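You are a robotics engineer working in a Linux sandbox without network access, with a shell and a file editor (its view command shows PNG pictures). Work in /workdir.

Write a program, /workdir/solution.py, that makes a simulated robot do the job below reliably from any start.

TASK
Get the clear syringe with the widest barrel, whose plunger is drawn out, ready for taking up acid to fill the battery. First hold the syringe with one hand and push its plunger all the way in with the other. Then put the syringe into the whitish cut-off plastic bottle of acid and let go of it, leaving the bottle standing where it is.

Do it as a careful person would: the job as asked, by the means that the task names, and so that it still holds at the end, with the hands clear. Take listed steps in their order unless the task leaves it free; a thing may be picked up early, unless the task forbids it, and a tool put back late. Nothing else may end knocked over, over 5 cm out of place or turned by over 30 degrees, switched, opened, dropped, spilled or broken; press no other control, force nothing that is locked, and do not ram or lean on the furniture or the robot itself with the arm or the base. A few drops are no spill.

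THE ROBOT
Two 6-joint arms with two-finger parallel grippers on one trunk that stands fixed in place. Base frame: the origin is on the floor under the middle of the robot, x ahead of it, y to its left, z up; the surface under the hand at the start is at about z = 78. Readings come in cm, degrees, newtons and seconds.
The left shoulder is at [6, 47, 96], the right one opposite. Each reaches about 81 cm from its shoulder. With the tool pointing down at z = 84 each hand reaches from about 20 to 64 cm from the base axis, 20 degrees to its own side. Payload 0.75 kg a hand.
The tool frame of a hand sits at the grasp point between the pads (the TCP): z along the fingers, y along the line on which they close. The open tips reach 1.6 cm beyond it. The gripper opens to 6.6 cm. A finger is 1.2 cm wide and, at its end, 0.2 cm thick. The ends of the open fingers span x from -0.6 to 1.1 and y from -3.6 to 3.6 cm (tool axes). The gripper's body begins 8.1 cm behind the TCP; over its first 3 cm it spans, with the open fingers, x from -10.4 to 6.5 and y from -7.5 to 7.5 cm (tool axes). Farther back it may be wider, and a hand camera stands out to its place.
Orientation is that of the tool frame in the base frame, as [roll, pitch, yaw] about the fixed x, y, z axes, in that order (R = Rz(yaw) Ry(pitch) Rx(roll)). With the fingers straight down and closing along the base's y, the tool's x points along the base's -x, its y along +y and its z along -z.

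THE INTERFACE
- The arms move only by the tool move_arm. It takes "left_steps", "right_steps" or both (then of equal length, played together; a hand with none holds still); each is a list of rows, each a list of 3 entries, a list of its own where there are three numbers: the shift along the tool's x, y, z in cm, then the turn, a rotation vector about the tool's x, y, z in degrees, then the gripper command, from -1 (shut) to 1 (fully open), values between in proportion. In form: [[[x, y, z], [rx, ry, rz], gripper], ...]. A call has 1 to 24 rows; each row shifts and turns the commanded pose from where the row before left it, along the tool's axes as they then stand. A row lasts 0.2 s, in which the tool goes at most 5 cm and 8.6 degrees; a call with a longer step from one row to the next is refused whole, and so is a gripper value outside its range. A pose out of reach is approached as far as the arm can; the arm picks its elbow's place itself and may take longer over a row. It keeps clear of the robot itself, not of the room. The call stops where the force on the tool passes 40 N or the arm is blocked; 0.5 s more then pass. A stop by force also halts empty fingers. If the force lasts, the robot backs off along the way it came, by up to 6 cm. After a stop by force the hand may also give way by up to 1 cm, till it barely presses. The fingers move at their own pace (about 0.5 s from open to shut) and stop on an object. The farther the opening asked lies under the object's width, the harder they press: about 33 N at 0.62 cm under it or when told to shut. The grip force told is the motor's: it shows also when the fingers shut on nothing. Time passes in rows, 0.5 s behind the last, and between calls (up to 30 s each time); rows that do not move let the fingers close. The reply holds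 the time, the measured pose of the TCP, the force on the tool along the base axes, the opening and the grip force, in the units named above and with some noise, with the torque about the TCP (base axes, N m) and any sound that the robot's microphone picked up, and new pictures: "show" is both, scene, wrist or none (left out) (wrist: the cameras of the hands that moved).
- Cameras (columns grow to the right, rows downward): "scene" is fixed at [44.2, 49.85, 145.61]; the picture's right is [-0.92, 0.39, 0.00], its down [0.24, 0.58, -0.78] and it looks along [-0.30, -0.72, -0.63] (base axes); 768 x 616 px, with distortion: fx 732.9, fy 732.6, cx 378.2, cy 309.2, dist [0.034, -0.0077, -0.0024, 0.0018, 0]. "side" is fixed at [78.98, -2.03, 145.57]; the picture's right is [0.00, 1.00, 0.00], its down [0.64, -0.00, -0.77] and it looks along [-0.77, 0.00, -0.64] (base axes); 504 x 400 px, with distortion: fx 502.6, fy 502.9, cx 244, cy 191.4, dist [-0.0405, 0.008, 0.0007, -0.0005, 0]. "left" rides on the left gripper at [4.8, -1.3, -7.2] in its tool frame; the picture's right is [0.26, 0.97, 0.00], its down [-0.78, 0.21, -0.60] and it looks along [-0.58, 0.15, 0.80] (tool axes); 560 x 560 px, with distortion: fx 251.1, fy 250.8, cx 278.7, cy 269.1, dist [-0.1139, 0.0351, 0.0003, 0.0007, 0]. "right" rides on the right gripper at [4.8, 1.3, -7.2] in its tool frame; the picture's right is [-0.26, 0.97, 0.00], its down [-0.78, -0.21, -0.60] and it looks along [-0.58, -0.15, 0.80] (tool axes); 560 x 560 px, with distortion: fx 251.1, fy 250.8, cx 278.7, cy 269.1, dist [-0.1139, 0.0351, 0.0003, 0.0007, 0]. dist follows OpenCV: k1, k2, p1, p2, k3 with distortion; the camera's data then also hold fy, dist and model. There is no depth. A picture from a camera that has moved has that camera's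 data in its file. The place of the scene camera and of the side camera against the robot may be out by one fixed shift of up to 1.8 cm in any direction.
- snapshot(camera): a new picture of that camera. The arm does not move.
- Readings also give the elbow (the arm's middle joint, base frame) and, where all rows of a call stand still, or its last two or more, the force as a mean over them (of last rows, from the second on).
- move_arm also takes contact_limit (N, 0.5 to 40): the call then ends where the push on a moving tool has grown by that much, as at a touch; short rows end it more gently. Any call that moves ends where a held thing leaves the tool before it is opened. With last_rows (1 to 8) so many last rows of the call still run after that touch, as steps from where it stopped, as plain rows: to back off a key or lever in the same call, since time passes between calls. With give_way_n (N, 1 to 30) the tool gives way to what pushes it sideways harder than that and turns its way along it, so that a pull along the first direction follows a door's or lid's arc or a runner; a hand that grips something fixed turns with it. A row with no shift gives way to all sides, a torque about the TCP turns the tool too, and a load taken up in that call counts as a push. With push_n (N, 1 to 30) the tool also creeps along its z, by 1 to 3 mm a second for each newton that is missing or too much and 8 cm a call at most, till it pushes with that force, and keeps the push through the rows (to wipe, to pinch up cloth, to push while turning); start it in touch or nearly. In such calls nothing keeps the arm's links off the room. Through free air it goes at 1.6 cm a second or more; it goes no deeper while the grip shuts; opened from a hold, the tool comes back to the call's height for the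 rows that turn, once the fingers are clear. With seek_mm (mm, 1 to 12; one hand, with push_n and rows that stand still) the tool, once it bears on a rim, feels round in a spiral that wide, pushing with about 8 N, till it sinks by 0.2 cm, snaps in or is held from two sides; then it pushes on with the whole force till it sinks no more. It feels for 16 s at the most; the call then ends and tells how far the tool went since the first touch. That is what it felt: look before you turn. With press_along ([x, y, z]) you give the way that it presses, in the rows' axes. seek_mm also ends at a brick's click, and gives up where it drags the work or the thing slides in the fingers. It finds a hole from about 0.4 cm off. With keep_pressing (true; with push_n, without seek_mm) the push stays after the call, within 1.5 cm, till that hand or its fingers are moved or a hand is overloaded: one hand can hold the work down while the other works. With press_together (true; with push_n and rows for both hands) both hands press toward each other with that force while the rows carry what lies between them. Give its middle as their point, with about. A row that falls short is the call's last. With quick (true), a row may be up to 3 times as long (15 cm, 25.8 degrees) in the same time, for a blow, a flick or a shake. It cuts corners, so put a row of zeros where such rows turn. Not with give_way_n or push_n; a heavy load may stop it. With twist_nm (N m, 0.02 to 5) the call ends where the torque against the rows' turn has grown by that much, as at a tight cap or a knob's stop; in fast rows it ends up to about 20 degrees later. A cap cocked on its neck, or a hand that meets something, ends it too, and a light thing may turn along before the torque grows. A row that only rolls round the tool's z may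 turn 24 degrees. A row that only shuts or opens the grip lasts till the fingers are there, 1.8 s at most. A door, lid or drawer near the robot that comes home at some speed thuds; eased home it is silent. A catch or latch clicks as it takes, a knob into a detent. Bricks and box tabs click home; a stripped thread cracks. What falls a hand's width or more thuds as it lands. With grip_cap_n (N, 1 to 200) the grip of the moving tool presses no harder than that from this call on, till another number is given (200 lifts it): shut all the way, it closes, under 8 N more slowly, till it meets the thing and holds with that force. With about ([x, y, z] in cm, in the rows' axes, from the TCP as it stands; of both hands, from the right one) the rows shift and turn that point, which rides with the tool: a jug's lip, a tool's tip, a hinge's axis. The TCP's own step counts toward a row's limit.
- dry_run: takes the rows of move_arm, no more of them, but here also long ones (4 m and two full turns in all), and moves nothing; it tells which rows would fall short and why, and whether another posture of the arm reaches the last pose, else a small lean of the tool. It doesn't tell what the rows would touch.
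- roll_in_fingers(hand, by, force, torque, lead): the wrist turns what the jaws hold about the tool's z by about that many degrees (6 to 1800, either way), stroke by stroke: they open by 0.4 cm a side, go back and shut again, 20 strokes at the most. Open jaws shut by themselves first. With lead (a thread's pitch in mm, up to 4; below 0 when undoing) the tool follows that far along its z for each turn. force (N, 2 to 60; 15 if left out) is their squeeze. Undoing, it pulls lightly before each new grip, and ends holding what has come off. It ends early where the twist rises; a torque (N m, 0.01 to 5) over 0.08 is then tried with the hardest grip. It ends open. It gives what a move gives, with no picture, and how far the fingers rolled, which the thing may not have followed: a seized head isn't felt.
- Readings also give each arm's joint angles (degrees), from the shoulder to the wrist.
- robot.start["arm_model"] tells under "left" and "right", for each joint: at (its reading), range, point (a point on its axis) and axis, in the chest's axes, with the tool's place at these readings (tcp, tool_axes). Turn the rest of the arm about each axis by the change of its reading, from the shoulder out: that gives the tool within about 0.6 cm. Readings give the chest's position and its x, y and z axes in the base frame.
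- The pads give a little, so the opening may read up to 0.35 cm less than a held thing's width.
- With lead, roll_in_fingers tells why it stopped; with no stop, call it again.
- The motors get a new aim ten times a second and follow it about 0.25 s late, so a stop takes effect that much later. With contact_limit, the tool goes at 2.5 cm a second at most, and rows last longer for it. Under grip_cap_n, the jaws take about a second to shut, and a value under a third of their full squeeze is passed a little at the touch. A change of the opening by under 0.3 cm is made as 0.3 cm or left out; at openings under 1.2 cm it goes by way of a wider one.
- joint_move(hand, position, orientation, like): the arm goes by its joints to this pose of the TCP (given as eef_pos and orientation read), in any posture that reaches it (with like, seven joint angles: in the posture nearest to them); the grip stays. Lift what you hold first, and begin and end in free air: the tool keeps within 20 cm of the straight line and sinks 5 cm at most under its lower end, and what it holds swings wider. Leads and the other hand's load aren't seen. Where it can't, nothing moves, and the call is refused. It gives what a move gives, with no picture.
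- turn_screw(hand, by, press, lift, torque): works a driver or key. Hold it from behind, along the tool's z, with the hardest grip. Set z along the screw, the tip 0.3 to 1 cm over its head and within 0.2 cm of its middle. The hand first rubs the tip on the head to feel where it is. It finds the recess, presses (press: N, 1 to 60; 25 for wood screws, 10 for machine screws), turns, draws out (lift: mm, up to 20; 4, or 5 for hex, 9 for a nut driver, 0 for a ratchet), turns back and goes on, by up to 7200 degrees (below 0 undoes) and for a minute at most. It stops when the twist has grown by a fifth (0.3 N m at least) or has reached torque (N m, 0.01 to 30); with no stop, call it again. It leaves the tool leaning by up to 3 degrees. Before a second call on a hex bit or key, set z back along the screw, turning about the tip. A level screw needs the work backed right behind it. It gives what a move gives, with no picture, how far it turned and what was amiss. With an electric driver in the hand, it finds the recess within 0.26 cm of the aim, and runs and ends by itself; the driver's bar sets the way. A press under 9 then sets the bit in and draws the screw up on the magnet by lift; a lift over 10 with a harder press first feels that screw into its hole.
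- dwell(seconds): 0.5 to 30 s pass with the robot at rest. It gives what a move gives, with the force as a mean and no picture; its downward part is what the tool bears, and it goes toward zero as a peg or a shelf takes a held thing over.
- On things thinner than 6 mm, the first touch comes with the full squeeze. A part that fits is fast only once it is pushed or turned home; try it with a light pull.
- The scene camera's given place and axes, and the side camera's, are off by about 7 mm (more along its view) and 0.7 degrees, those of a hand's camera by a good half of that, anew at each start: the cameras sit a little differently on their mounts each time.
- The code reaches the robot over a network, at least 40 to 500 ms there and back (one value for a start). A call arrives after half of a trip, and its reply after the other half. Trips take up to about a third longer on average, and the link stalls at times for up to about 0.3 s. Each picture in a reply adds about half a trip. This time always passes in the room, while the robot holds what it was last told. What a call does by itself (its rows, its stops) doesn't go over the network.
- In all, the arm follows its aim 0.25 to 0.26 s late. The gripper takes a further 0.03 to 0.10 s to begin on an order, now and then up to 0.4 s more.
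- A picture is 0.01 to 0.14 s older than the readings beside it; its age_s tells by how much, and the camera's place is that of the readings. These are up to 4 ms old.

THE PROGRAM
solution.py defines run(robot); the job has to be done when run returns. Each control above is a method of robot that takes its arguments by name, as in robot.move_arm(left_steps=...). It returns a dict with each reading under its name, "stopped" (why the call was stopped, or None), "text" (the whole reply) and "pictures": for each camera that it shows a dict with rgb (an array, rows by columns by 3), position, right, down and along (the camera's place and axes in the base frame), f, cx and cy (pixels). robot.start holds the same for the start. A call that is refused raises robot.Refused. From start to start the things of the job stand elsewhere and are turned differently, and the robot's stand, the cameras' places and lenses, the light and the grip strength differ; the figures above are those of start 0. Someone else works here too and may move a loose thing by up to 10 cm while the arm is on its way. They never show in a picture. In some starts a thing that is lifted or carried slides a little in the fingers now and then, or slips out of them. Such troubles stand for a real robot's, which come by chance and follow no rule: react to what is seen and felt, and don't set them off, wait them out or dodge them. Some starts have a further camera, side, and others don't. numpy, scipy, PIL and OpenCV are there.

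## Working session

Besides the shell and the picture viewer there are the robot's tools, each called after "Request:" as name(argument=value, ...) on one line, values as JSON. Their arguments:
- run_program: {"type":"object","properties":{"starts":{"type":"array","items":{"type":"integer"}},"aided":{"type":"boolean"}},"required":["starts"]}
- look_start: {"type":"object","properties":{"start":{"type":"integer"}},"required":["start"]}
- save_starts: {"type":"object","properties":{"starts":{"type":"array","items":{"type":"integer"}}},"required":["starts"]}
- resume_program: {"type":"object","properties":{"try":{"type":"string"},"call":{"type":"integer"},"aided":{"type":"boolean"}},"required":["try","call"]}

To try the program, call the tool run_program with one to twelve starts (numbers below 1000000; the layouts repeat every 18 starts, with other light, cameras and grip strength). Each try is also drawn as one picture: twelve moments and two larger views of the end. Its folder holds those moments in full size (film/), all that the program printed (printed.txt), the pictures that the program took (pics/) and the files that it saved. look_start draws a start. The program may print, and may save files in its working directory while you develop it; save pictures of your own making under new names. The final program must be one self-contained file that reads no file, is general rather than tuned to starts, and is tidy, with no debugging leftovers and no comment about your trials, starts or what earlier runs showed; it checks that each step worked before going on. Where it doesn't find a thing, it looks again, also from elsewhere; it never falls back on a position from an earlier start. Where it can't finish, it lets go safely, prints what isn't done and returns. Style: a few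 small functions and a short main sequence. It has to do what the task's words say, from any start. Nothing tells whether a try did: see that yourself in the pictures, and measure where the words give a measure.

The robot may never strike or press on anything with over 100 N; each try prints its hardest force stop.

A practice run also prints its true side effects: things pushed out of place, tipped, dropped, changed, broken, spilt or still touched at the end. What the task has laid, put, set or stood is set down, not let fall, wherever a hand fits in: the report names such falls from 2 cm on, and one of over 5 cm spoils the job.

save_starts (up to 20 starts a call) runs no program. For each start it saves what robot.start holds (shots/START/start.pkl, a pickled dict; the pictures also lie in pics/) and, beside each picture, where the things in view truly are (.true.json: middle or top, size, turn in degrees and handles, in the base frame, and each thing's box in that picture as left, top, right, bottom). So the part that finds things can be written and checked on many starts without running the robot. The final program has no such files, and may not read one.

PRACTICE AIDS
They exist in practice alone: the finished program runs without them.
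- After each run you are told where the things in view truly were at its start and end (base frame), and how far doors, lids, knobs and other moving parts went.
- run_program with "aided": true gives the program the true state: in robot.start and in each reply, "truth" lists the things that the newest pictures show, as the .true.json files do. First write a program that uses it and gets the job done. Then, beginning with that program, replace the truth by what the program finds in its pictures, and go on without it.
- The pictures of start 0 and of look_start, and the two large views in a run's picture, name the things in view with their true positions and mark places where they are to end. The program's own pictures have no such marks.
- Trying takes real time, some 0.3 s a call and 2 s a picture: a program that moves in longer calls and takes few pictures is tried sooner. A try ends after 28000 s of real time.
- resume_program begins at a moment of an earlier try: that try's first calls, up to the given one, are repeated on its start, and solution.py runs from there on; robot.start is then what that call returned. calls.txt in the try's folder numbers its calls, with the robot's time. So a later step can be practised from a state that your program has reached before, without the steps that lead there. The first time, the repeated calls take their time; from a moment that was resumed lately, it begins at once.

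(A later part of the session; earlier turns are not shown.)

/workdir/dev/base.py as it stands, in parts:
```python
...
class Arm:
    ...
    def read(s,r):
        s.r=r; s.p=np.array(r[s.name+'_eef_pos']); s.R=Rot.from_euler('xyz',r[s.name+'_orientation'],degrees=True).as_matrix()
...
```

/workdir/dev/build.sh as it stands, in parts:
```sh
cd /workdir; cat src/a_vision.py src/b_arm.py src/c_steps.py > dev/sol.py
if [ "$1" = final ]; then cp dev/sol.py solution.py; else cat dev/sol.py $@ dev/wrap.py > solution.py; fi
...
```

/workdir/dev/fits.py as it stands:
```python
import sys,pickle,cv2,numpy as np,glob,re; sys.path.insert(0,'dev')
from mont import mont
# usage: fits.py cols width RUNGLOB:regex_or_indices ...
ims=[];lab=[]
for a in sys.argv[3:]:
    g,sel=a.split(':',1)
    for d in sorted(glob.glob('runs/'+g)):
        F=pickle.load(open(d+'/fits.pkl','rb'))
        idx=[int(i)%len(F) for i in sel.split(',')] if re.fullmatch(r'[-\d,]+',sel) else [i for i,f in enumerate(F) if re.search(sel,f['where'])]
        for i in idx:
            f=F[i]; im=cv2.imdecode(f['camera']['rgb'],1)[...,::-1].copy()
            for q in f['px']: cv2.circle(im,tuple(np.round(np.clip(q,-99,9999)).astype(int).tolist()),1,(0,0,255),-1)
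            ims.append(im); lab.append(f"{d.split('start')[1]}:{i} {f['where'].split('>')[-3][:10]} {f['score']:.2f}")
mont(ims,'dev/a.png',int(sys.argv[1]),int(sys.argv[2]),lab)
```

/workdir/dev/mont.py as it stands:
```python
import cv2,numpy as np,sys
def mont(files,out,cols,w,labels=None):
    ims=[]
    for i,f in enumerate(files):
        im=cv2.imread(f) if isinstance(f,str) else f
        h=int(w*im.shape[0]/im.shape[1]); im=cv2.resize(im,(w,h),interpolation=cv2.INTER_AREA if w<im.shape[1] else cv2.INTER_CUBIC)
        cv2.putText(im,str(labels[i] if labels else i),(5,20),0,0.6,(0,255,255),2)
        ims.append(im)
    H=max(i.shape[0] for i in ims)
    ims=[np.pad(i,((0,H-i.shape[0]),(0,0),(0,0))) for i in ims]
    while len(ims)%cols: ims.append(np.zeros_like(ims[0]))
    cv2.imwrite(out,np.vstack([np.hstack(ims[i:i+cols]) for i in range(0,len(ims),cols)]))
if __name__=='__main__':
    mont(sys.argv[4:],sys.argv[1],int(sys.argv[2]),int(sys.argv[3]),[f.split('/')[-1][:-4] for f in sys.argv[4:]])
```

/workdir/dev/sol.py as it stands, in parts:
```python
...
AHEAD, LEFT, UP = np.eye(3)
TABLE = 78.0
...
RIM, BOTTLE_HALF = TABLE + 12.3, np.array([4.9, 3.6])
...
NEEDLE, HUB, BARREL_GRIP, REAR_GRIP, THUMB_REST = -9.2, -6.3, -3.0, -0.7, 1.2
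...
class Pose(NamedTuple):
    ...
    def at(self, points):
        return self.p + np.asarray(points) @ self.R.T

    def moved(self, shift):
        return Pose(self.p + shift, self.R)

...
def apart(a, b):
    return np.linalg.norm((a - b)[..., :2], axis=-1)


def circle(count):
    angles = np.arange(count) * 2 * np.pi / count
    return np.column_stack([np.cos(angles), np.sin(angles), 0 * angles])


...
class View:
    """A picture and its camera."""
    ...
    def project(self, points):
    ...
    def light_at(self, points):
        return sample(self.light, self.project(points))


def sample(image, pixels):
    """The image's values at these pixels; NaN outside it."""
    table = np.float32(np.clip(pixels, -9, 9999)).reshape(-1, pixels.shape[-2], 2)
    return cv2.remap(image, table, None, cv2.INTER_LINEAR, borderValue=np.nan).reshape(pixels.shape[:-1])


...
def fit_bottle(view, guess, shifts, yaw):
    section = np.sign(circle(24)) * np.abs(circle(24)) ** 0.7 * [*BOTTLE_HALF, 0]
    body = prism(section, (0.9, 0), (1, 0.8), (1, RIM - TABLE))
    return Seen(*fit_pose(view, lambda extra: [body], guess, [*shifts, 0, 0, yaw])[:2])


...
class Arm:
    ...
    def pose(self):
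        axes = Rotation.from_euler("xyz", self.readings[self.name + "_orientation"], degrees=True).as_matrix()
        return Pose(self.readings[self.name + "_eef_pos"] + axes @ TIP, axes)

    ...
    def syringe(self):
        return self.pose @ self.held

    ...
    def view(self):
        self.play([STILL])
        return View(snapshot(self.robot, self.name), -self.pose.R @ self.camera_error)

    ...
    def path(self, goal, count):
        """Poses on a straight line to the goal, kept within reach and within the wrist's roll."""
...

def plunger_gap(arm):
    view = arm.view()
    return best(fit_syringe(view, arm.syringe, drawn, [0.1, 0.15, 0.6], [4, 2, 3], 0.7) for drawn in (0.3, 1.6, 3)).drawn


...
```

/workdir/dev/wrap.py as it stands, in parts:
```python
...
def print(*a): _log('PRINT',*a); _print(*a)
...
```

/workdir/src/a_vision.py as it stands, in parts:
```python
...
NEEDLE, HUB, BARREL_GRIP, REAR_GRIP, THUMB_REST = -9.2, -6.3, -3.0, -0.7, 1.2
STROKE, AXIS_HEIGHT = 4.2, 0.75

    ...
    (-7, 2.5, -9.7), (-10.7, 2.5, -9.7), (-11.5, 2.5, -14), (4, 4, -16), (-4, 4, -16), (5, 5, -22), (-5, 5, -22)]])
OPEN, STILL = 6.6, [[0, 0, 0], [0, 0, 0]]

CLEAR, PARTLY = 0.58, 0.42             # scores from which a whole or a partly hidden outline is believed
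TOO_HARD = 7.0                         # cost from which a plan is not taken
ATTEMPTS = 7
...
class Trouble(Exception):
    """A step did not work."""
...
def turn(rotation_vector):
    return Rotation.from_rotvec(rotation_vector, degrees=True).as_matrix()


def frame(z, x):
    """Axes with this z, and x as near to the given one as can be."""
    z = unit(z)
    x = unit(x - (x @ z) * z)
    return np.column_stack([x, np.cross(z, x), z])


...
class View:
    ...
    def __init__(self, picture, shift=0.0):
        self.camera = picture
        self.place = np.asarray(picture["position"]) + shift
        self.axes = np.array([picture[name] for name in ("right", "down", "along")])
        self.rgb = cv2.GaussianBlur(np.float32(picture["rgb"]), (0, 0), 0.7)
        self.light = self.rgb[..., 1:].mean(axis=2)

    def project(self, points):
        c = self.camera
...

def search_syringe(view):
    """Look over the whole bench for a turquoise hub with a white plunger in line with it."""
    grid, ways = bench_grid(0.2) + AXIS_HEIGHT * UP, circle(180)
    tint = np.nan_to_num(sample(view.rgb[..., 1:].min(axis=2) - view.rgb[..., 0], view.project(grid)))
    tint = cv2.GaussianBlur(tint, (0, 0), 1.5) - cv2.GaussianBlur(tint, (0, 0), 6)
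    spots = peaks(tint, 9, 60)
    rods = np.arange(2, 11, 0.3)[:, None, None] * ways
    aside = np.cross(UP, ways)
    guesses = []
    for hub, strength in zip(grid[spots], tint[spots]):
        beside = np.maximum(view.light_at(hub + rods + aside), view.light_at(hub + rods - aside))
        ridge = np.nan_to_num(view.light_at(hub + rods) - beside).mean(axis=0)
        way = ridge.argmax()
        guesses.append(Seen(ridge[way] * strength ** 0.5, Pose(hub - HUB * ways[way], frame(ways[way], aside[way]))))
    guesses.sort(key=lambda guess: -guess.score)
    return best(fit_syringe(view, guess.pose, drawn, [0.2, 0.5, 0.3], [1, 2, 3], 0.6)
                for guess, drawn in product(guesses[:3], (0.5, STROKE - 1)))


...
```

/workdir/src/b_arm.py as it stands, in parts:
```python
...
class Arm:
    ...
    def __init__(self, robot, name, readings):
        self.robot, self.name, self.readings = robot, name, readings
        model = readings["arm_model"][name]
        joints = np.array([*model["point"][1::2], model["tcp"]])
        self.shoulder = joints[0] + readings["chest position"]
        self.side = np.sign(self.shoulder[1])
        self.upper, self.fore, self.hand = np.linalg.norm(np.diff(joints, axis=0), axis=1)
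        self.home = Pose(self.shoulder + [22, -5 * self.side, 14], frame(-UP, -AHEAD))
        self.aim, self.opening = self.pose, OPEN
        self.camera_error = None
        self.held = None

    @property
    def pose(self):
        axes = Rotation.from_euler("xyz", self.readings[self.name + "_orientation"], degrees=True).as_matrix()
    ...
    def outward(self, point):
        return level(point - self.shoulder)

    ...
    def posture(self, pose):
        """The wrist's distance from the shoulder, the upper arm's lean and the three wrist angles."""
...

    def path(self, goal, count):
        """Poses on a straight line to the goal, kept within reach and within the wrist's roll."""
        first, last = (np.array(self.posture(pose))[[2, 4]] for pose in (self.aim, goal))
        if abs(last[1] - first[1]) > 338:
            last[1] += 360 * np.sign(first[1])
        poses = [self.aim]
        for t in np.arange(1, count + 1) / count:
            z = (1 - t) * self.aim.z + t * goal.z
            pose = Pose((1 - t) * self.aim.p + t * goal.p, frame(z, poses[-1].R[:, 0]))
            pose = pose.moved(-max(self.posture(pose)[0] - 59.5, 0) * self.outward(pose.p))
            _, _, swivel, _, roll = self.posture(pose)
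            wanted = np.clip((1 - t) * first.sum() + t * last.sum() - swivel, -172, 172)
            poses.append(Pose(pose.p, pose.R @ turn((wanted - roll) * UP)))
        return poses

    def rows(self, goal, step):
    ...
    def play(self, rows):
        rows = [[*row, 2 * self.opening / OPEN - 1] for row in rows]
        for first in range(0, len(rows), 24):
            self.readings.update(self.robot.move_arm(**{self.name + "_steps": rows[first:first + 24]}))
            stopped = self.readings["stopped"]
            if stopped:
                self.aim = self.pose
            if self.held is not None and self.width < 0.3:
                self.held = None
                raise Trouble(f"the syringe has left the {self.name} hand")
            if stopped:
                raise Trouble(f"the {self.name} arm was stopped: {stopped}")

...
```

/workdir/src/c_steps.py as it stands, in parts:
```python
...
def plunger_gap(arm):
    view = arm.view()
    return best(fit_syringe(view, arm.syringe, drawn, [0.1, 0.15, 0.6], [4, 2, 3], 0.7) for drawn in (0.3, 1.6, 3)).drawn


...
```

```bash
cd /workdir && python3 - <<'E'
import pickle,numpy as np
d=pickle.load(open('shots/0/start.pkl','rb'))
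print(d['arm_model']['right'])
E
cat dev/t9.py
```

```text
{'at': [61.19, 24.29, 0.0, 50.06, 0.12, 106.38, 60.99], 'range': [[-175.0, 175.0], [-104.0, 70.0], [0.0, 0.0], [2.0, 178.0], [-175.0, 175.0], [-105.0, 126.0], [-175.0, 175.0]], 'point': [[6.0, -47.0, -4.8], [6.0, -47.0, 0.0], [6.0, -47.0, 0.0], [14.56, -31.43, 24.9], [23.85, -14.56, 30.29], [28.49, -6.12, 32.99], [28.4, -6.23, 22.52]], 'axis': [[0.0, 0.0, 1.0], [-0.8762, 0.482, 0.0], [0.0, 0.0, 0.0], [-0.8762, 0.482, 0.0], [0.4641, 0.8437, 0.2698], [-0.8764, 0.4815, 0.002], [-0.0079, -0.0102, -0.9999]], 'slides': [False, False, False, False, False, False, False], 'tcp': [28.34, -6.33, 13.02], 'tool_axes': [[-1.0, -0.0032, 0.0071], [-0.0033, 0.9999, -0.0102], [-0.0071, -0.0102, -0.9999]]}
import sys,pickle,time,json,glob; sys.path.insert(0,'dev')
from sol import *
np.set_printoptions(precision=2, suppress=True, linewidth=200)
for s in range(18):
    d=pickle.load(open(f'shots/{s}/start.pkl','rb')); T={}
    for f in glob.glob(f'shots/{s}/pics/*.true.json'): T.update({o['name']:o for o in json.load(open(f))['things']})
    a=unit(np.array(T['wide syringe plunger']['axis']));fl=np.array(T['wide syringe']['centre'])+4.6*a;b=T['cut-off plastic bottle']
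    S=Pose(fl,frame(a,np.cross(UP,a))); bench=Bench(mat_front(map(View,d['pictures'].values())),Pose(np.array([*b['centre'][:2],78]),np.eye(3)))
    L,R=[Arm(None,n,d) for n in ('left','right')]
    g=plan_grasp(L,S,bench); L.held=g.pose.inverse()@S; t=time.time(); h,side=plan_presenting(L,R,bench); t=time.time()-t; sy=h@L.held
    print(s,f'grasp {g.cost:.1f}/{plan_grasp(R,S,bench).cost:.1f}',g.pose.z,f'dip {plan_dip(R,bench.bottle).cost:.1f}/{plan_dip(L,bench.bottle).cost:.1f}','front',bench.front,sy.p,sy.z,np.round(L.posture(h)),np.round(R.posture(behind(sy,9,side))),f'{t:.1f}s')
```

```bash
cd /workdir && cat > dev/t10.py <<'E'
import sys,pickle,glob; sys.path.insert(0,'dev')
from sol import *
def recs(pat,where):
    for d in sorted(glob.glob('runs/'+pat)):
        try: F=pickle.load(open(d+'/fits.pkl','rb'))
        except Exception: continue
        for i,f in enumerate(F):
            if where in f['where'] and 'guess' in f:
                v=View(dict(f['camera'],rgb=cv2.imdecode(f['camera']['rgb'],1))); v.place=f['place']
                yield d.split('/')[1]+f':{i}',v,f
if __name__=='__main__':
    ims=[]
    for n,v,f in recs('0*','plunger_gap'):
        S=Pose(*f['guess']); places=np.arange(2,-8.5,-0.025); ac=np.arange(-0.8,0.8,0.025)
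        px=v.project(S.at(places[:,None,None]*UP+ac[None,:,None]*AHEAD))
        im=np.uint8(np.nan_to_num(np.dstack([sample(np.ascontiguousarray(v.rgb[...,c]),px) for c in (2,1,0)])))
        for p in (0,-4.72,HUB): cv2.line(im,(0,int((2-p)*40)),(6,int((2-p)*40)),(0,0,255),1)
        cv2.putText(im,n.split('start')[1],(0,412),0,0.35,(0,255,255),1); ims.append(im)
    print(len(ims)); n=(len(ims)+1)//2; ims+=[ims[0]*0]*(2*n-len(ims))
    cv2.imwrite('dev/a.png',np.vstack([np.hstack(ims[:n]),np.hstack(ims[n:])]))
E
python3 dev/t10.py
```

```text
20
```

View /workdir/dev/a.png

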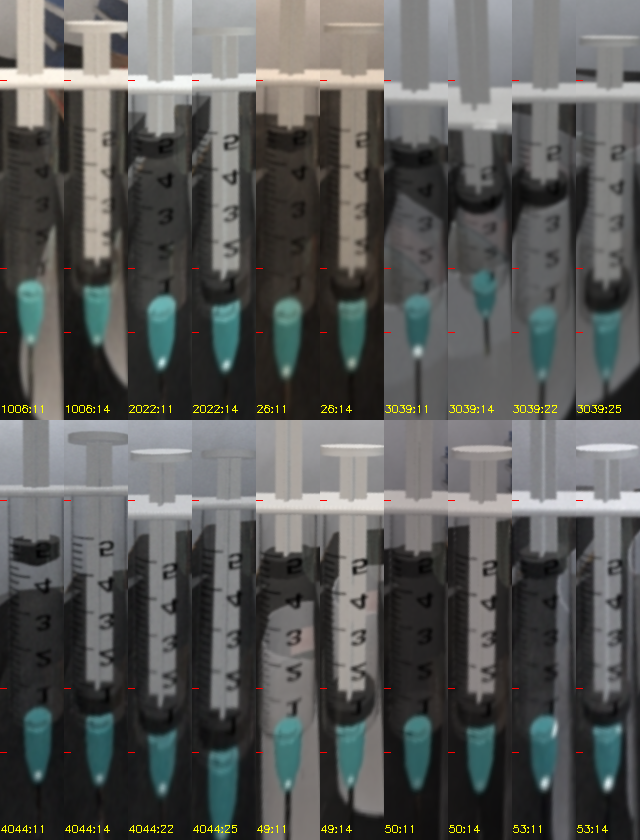

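```bash
cd /workdir && cat > dev/t11.py <<'E'
from t10 import *
def gap(view, syringe):
    def rise(image):
        profile = np.nan_to_num(np.quantile(sample(image, strip), 0.7, axis=1))
        return places[7 + np.convolve(profile, np.sign(np.arange(7, -8, -1)), "valid").argmax()]
    places = np.arange(-7.5, 0, 0.05)
    strip = view.project(syringe.at(places[:, None, None] * UP + np.linspace(-0.4, 0.4, 11)[:, None] * AHEAD))
    return rise(np.log(view.rgb[..., 0] + 40)), rise(view.rgb[...,0]-view.rgb[...,1:].min(axis=2))
for n,v,f in recs('0*','plunger_gap'):
    a,b=gap(v,Pose(*f['guess'])); print(n,'before' in f['where'],f'{a:.2f} {b:.2f} {a-b:.2f}')
E
cd dev && cd .. && PYTHONPATH=dev python3 dev/t11.py; python3 dev/fits.py 4 400 '010_*:in_bottle>fit_syr'
```

```text
Traceback (most recent call last):
  File "/workdir/dev/t11.py", line 1, in <module>
    from t10 import *
  File "/workdir/dev/t10.py", line 2, in <module>
    from sol import *
  File "/workdir/dev/sol.py", line 11, in <module>
    import cv2
ModuleNotFoundError: No module named 'cv2'
```

View /workdir/dev/a.png

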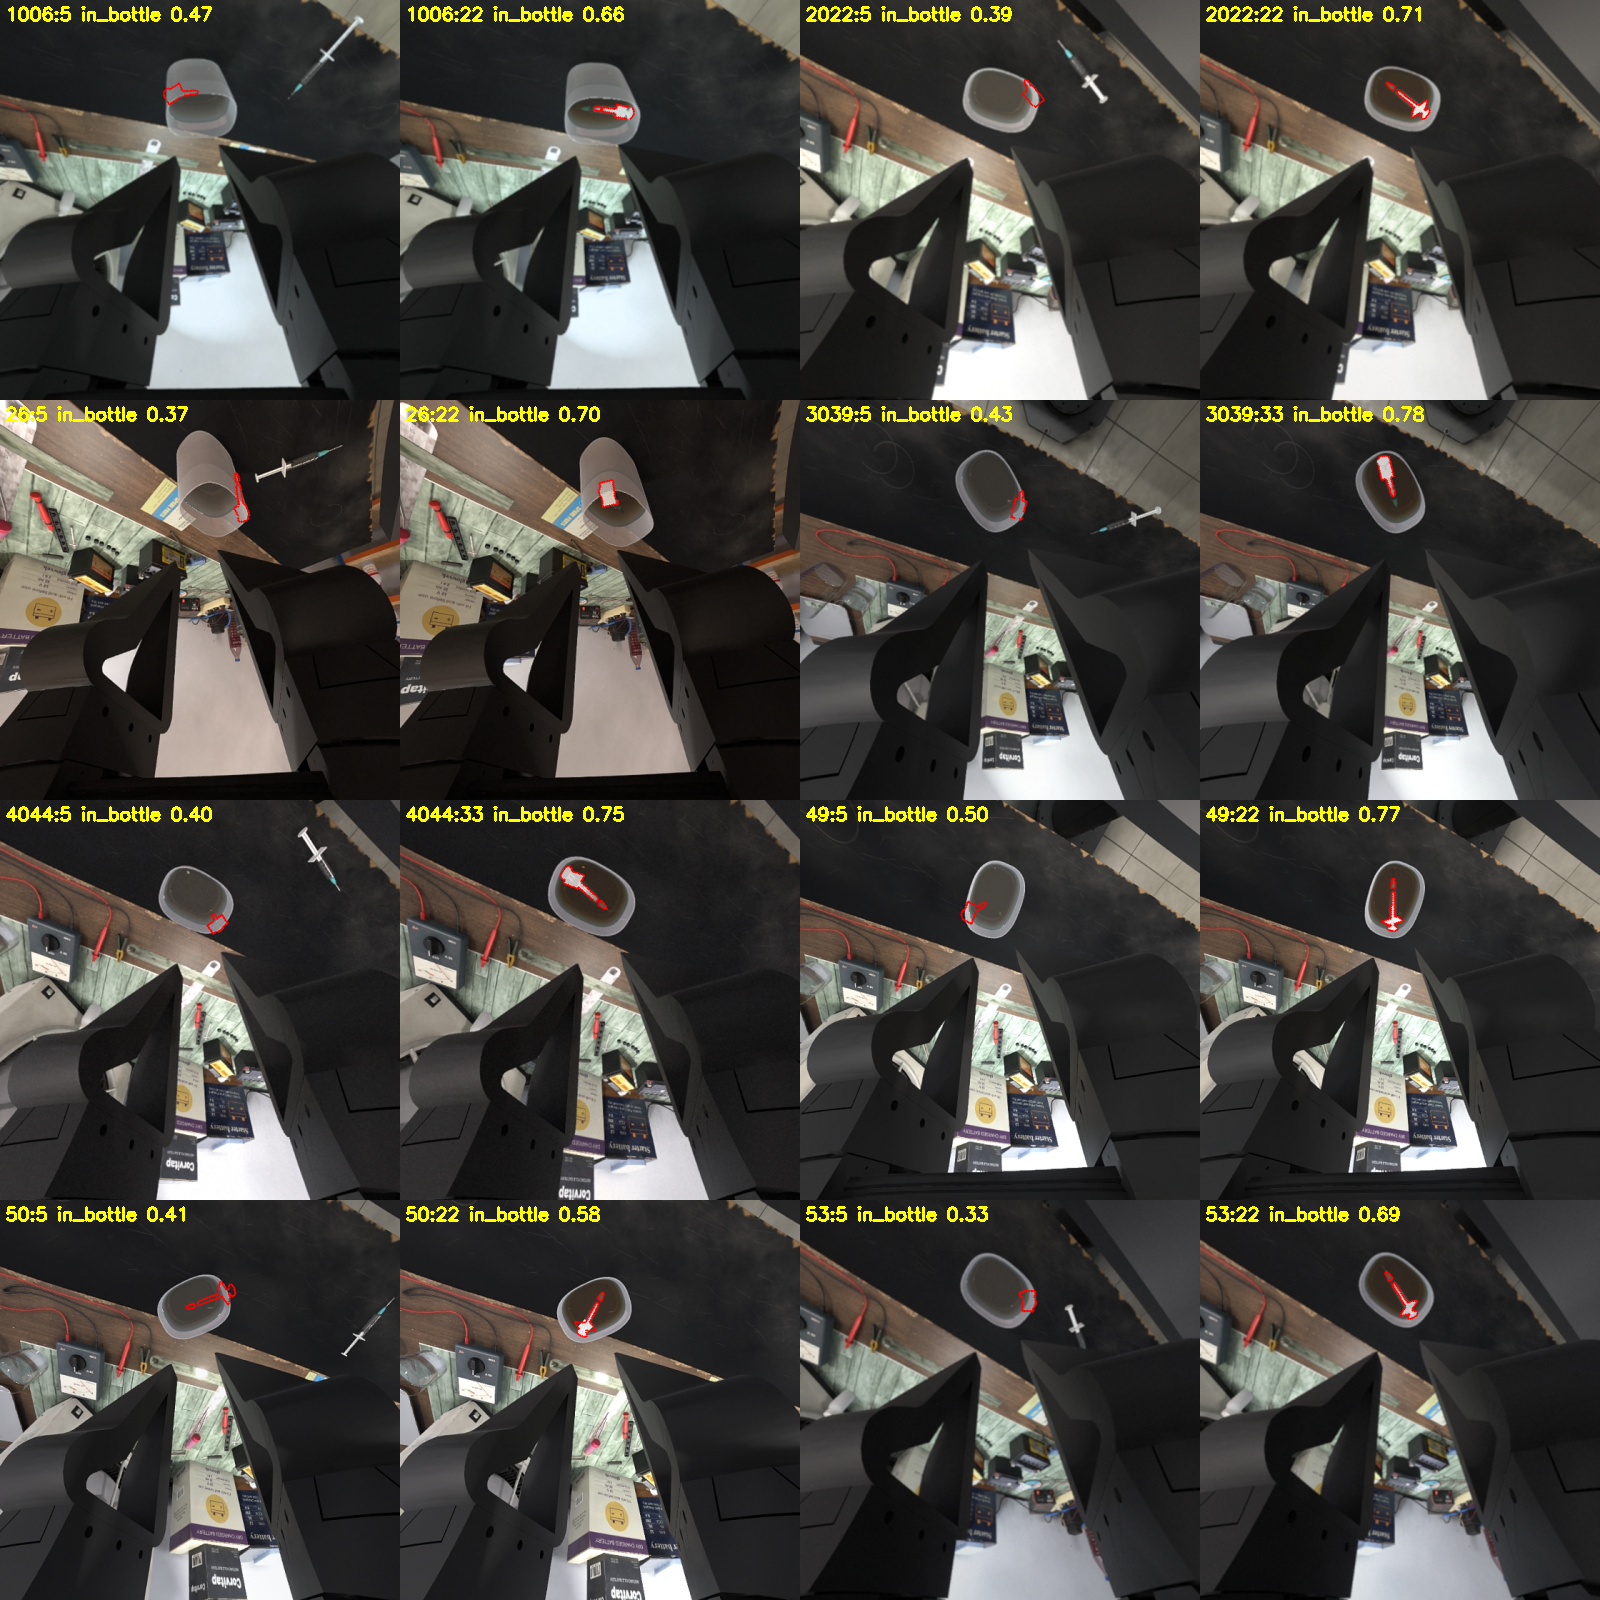

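```bash
cd /workdir && python3 dev/t11.py; cat > dev/t12.py <<'E'
from t10 import *
for n,v,f in recs('0*','in_bottle>look_at_bottle>fit_bottle'):
    B=Pose(*f['pose'])
    mouth=B.at(np.linspace(0,1,30)[:,None,None]*circle(90)*[*BOTTLE_HALF,0]+(RIM-TABLE)*UP)
    l=sample(cv2.erode(v.light,np.ones((5,5))),v.project(mouth))
    raw=v.light_at(mouth)
    print(n,'EMPTY' if 'empty' in f['where'] else '     ',f"{f['score']:.2f}",np.round([l.max(),np.median(l),np.median(raw[-4:]),np.median(raw.max(axis=0))]),f'{l.max()/np.median(l):.2f} {l.max()/np.median(raw[-6:].max(axis=0)):.2f}')
E
python3 dev/t12.py
```

```text
010_start1006:11 True -1.20 -5.15 3.95
010_start1006:14 False -4.45 -5.15 0.70
010_start2022:11 True -1.35 -5.55 4.20
010_start2022:14 False -4.75 -5.65 0.90
010_start26:11 True -1.20 -5.60 4.40
010_start26:14 False -4.70 -5.50 0.80
010_start3039:11 True -1.65 -5.45 3.80
010_start3039:14 False -2.70 -4.90 2.20
010_start3039:22 True -2.55 -5.80 3.25
010_start3039:25 False -5.05 -5.80 0.75
010_start4044:11 True -1.05 -5.30 4.25
010_start4044:14 False -4.55 -5.35 0.80
010_start4044:22 True -4.90 -5.80 0.90
010_start4044:25 False -5.20 -6.25 1.05
010_start49:11 True -1.30 -5.55 4.25
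010_start49:14 False -4.80 -5.60 0.80
010_start50:11 True -1.30 -5.50 4.20
010_start50:14 False -4.85 -5.65 0.80
010_start53:11 True -1.45 -5.50 4.05
010_start53:14 False -4.80 -5.60 0.80
010_start1006:4 EMPTY 0.64 [153.  99. 126. 140.] 1.55 1.09
010_start1006:21       0.65 [213.  85. 132. 154.] 2.50 1.43
010_start2022:4 EMPTY 0.78 [181.  69. 151. 163.] 2.62 1.11
010_start2022:21       0.76 [223.  44. 140. 162.] 5.07 1.49
010_start26:4 EMPTY 0.48 [161.  86. 113. 125.] 1.88 1.30
010_start26:21       0.47 [190.  68. 103. 117.] 2.81 1.62
010_start3039:4 EMPTY 0.76 [140.  48. 112. 121.] 2.92 1.16
010_start3039:32       0.76 [203.  35. 115. 132.] 5.77 1.62
010_start4044:4 EMPTY 0.76 [144.  56. 130. 139.] 2.55 1.04
010_start4044:32       0.76 [192.  37. 125. 143.] 5.20 1.39
010_start49:4 EMPTY 0.82 [179.  65. 151. 161.] 2.73 1.11
010_start49:21       0.81 [229.  46. 148. 181.] 4.98 1.44
010_start50:4 EMPTY 0.67 [151.  57. 140. 146.] 2.65 1.04
010_start50:21       0.75 [230.  45. 153. 190.] 5.17 1.42
010_start53:4 EMPTY 0.74 [142.  52. 119. 133.] 2.75 1.07
010_start53:21       0.75 [197.  38. 121. 147.] 5.17 1.44
```

```bash
cd /workdir && python3 - <<'E'
import json,glob
for s in (0,8):
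    T={}
    for f in glob.glob(f'shots/{s}/pics/*.true.json'): T.update({o['name']:o for o in json.load(open(f))['things']})
    print(s,{k:v.get('centre') or v.get('top') for k,v in T.items()})
E
cat > dev/t13.py <<'E'
from t10 import *
from multiprocessing import Pool
np.set_printoptions(precision=2, suppress=True, linewidth=200)
import collections
D=collections.defaultdict(list)
for n,v,f in recs('0*','put_into_bottle'):
    if 'fit_bottle' in f['where']: D[n.split(':')[0]].append((v,f))
def job(n):
    o=n.ljust(14)
    for v,f in D[n]:
        B=Pose(*f['pose']); bad=0
        for r in (3,5.5,8,10):
            for w in circle(8):
                s=fit_bottle(v,B.moved(r*w),[1.2,1.2,.4],8)
                if apart(s.pose.p,B.p)>1.5: bad=max(bad,s.score)
        o+=f" | {f['score']:.2f} shift {apart(B.p,f['guess'][0]):.1f} false {bad:.2f}"
    return o
cv2.setNumThreads(1)
for o in Pool().map(job,list(D)): print(o)
E
nproc; time OMP_NUM_THREADS=1 OPENBLAS_NUM_THREADS=1 python3 dev/t13.py
```

```text
0 {'wide syringe': [24.6, 6.8, 78.7], 'wide syringe plunger': [30.8, 9.6, 78.9], 'cut-off plastic bottle': [38.3, -12.6, 84.3], 'blue and yellow business card': [51.8, 10.2, 78.0], 'white business card': [51.8, 15.8, 78.0], 'tarnished steel ruler': [56.8, -15.0, 78.1]}
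8 {'wide syringe': [27.6, 23.0, 78.7], 'wide syringe plunger': [33.8, 20.2, 78.9], 'cut-off plastic bottle': [40.6, 10.5, 84.3], 'black meter lead': [50.1, -47.2, 78.3], 'red probe lead': [50.3, -53.0, 78.2]}
2
010_start1006  | 0.62 shift 2.1 false 0.55 | 0.60 shift 0.0 false 0.26 | 0.53 shift 0.1 false 0.35
010_start2022  | 0.76 shift 2.4 false 0.26 | 0.69 shift 0.1 false 0.24 | 0.64 shift 0.1 false 0.29
010_start26    | 0.47 shift 1.3 false 0.24 | 0.41 shift 0.2 false 0.31 | 0.37 shift 0.3 false 0.32
010_start3039  | 0.66 shift 1.3 false 0.26 | 0.62 shift 0.2 false 0.37 | 0.52 shift 0.4 false 0.16
010_start4044  | 0.77 shift 2.9 false 0.29 | 0.69 shift 0.2 false 0.20 | 0.58 shift 0.1 false 0.17
010_start49    | 0.72 shift 2.7 false 0.28 | 0.70 shift 0.2 false 0.31 | 0.62 shift 0.3 false 0.23
010_start50    | 0.70 shift 2.9 false 0.24 | 0.68 shift 0.4 false 0.20 | 0.63 shift 0.4 false 0.21
010_start53    | 0.65 shift 2.2 false 0.31 | 0.63 shift 0.1 false 0.26 | 0.59 shift 0.1 false 0.23
real	0m56.854s
user	1m44.345s
sys	0m6.417s
```

```bash
cd /workdir && cp -r src dev/src_v1 && grep -rhoE 'right hand out.*|left hand out.*' runs/*/trace.txt | cut -c1-300 | sort | uniq -c | head; grep -rhiE 'sound|heard|clear of|short' runs/*/trace.txt | sed -E 's/.*\] +//' | cut -c1-200 | sort | uniq -c | head
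python3 - <<'E'
import re
def sub(path, old, new):
    s=open(path).read(); assert s.count(old)==1,(path,old,s.count(old)); open(path,'w').write(s.replace(old,new))
A,B,C='src/a_vision.py','src/b_arm.py','src/c_steps.py'
sub(A,"STROKE, AXIS_HEIGHT = 4.2, 0.75","STROKE, STOPPER, AXIS_HEIGHT = 4.2, 0.8, 0.75")
sub(A,"""CLEAR, PARTLY = 0.58, 0.42             # scores from which a whole or a partly hidden outline is believed
""","""CLEAR, AFLOAT, PARTLY = 0.58, 0.54, 0.36   # scores from which a whole, dipped or part hidden outline is believed
""")
sub(A,"""        self.light = self.rgb[..., 1:].mean(axis=2)
""","""        self.light = self.rgb[..., 1:].mean(axis=2)
        self.turquoise = self.rgb[..., 1:].min(axis=2) - self.rgb[..., 0]
""")
sub(A,"sample(view.rgb[..., 1:].min(axis=2) - view.rgb[..., 0], view.project(grid))","sample(view.turquoise, view.project(grid))")
sub(A,"""def search_syringe(view):""",'''def plunger_gap(view, syringe):
    """How far the plunger is drawn, by the dark stretch between its white rod and the turquoise hub."""
    def rise(image):
        profile = np.nan_to_num(np.quantile(sample(image, strip), 0.7, axis=1))
        return places[np.convolve(profile, np.sign(np.arange(7, -8, -1)), "valid").argmax()]
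    places = np.arange(HUB - 1.5, 0, 0.05)
    strip = view.project(syringe.at(places[:, None, None] * UP + np.linspace(-0.4, 0.4, 11)[:, None] * AHEAD))
    return np.clip(rise(np.log(view.rgb[..., 0] + 40)) - rise(-view.turquoise) - STOPPER, -STROKE, STROKE)


def search_syringe(view):''')

sub(B,"""        self.held = None

    @property
    def pose""","""        self.held, self.drawn = None, 0.0

    @property
    def pose""")
sub(B,'''    def path(self, goal, count):
        """Poses on a straight line to the goal, kept within reach and within the wrist's roll."""
''','''    def reachable(self, pose):
        """The pose, leaning outward about the fingertips as little as the arm's length and its wrist need."""
        for lean in np.arange(0, 50, 0.5):
            leaned = Pose(pose.p, turn(lean * np.cross(self.outward(pose.p), UP)) @ pose.R)
            reach, _, _, pitch, _ = self.posture(leaned)
            if reach < 59.5 and pitch < 123:
                return leaned
        raise Trouble(f"the {self.name} arm does not reach its goal")

    def path(self, goal, count):
        """Poses on a straight line to the goal, kept within reach and within the wrist's roll."""
''')
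sub(B,"""            pose = Pose((1 - t) * self.aim.p + t * goal.p, frame(z, poses[-1].R[:, 0]))
            pose = pose.moved(-max(self.posture(pose)[0] - 59.5, 0) * self.outward(pose.p))
""","""            pose = self.reachable(Pose((1 - t) * self.aim.p + t * goal.p, frame(z, poses[-1].R[:, 0])))
""")
sub(B,"for pose in (self.aim, goal))","for pose in (self.aim, self.reachable(goal)))")
sub(B,"""            self.readings.update(self.robot.move_arm(**{self.name + "_steps": rows[first:first + 24]}))
            stopped = self.readings["stopped"]
            if stopped:
                self.aim = self.pose
""","""            try:
                self.readings.update(self.robot.move_arm(**{self.name + "_steps": rows[first:first + 24]}))
                stopped = self.readings["stopped"] or SHORT in self.readings["text"] and SHORT
            except self.robot.Refused as refusal:
                stopped = refusal
            if stopped:
                self.aim = self.pose
""")
sub(A,"OPEN, STILL = 6.6, [[0, 0, 0], [0, 0, 0]]",'OPEN, STILL, SHORT = 6.6, [[0, 0, 0], [0, 0, 0]], "out of reach"')
E
```

```text
      1 right hand out of reach, approached as far as the arm can: row 9 (row 9: joint 5 at its end (1 is at the shoulder); short by 0.6 cm and 0.0 degrees)
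      1 right hand out of reach, approached as far as the arm can: row 9 (row 9: joint 5 at its end (1 is at the shoulder); short by 0.6 cm and 0.0 degrees)
```

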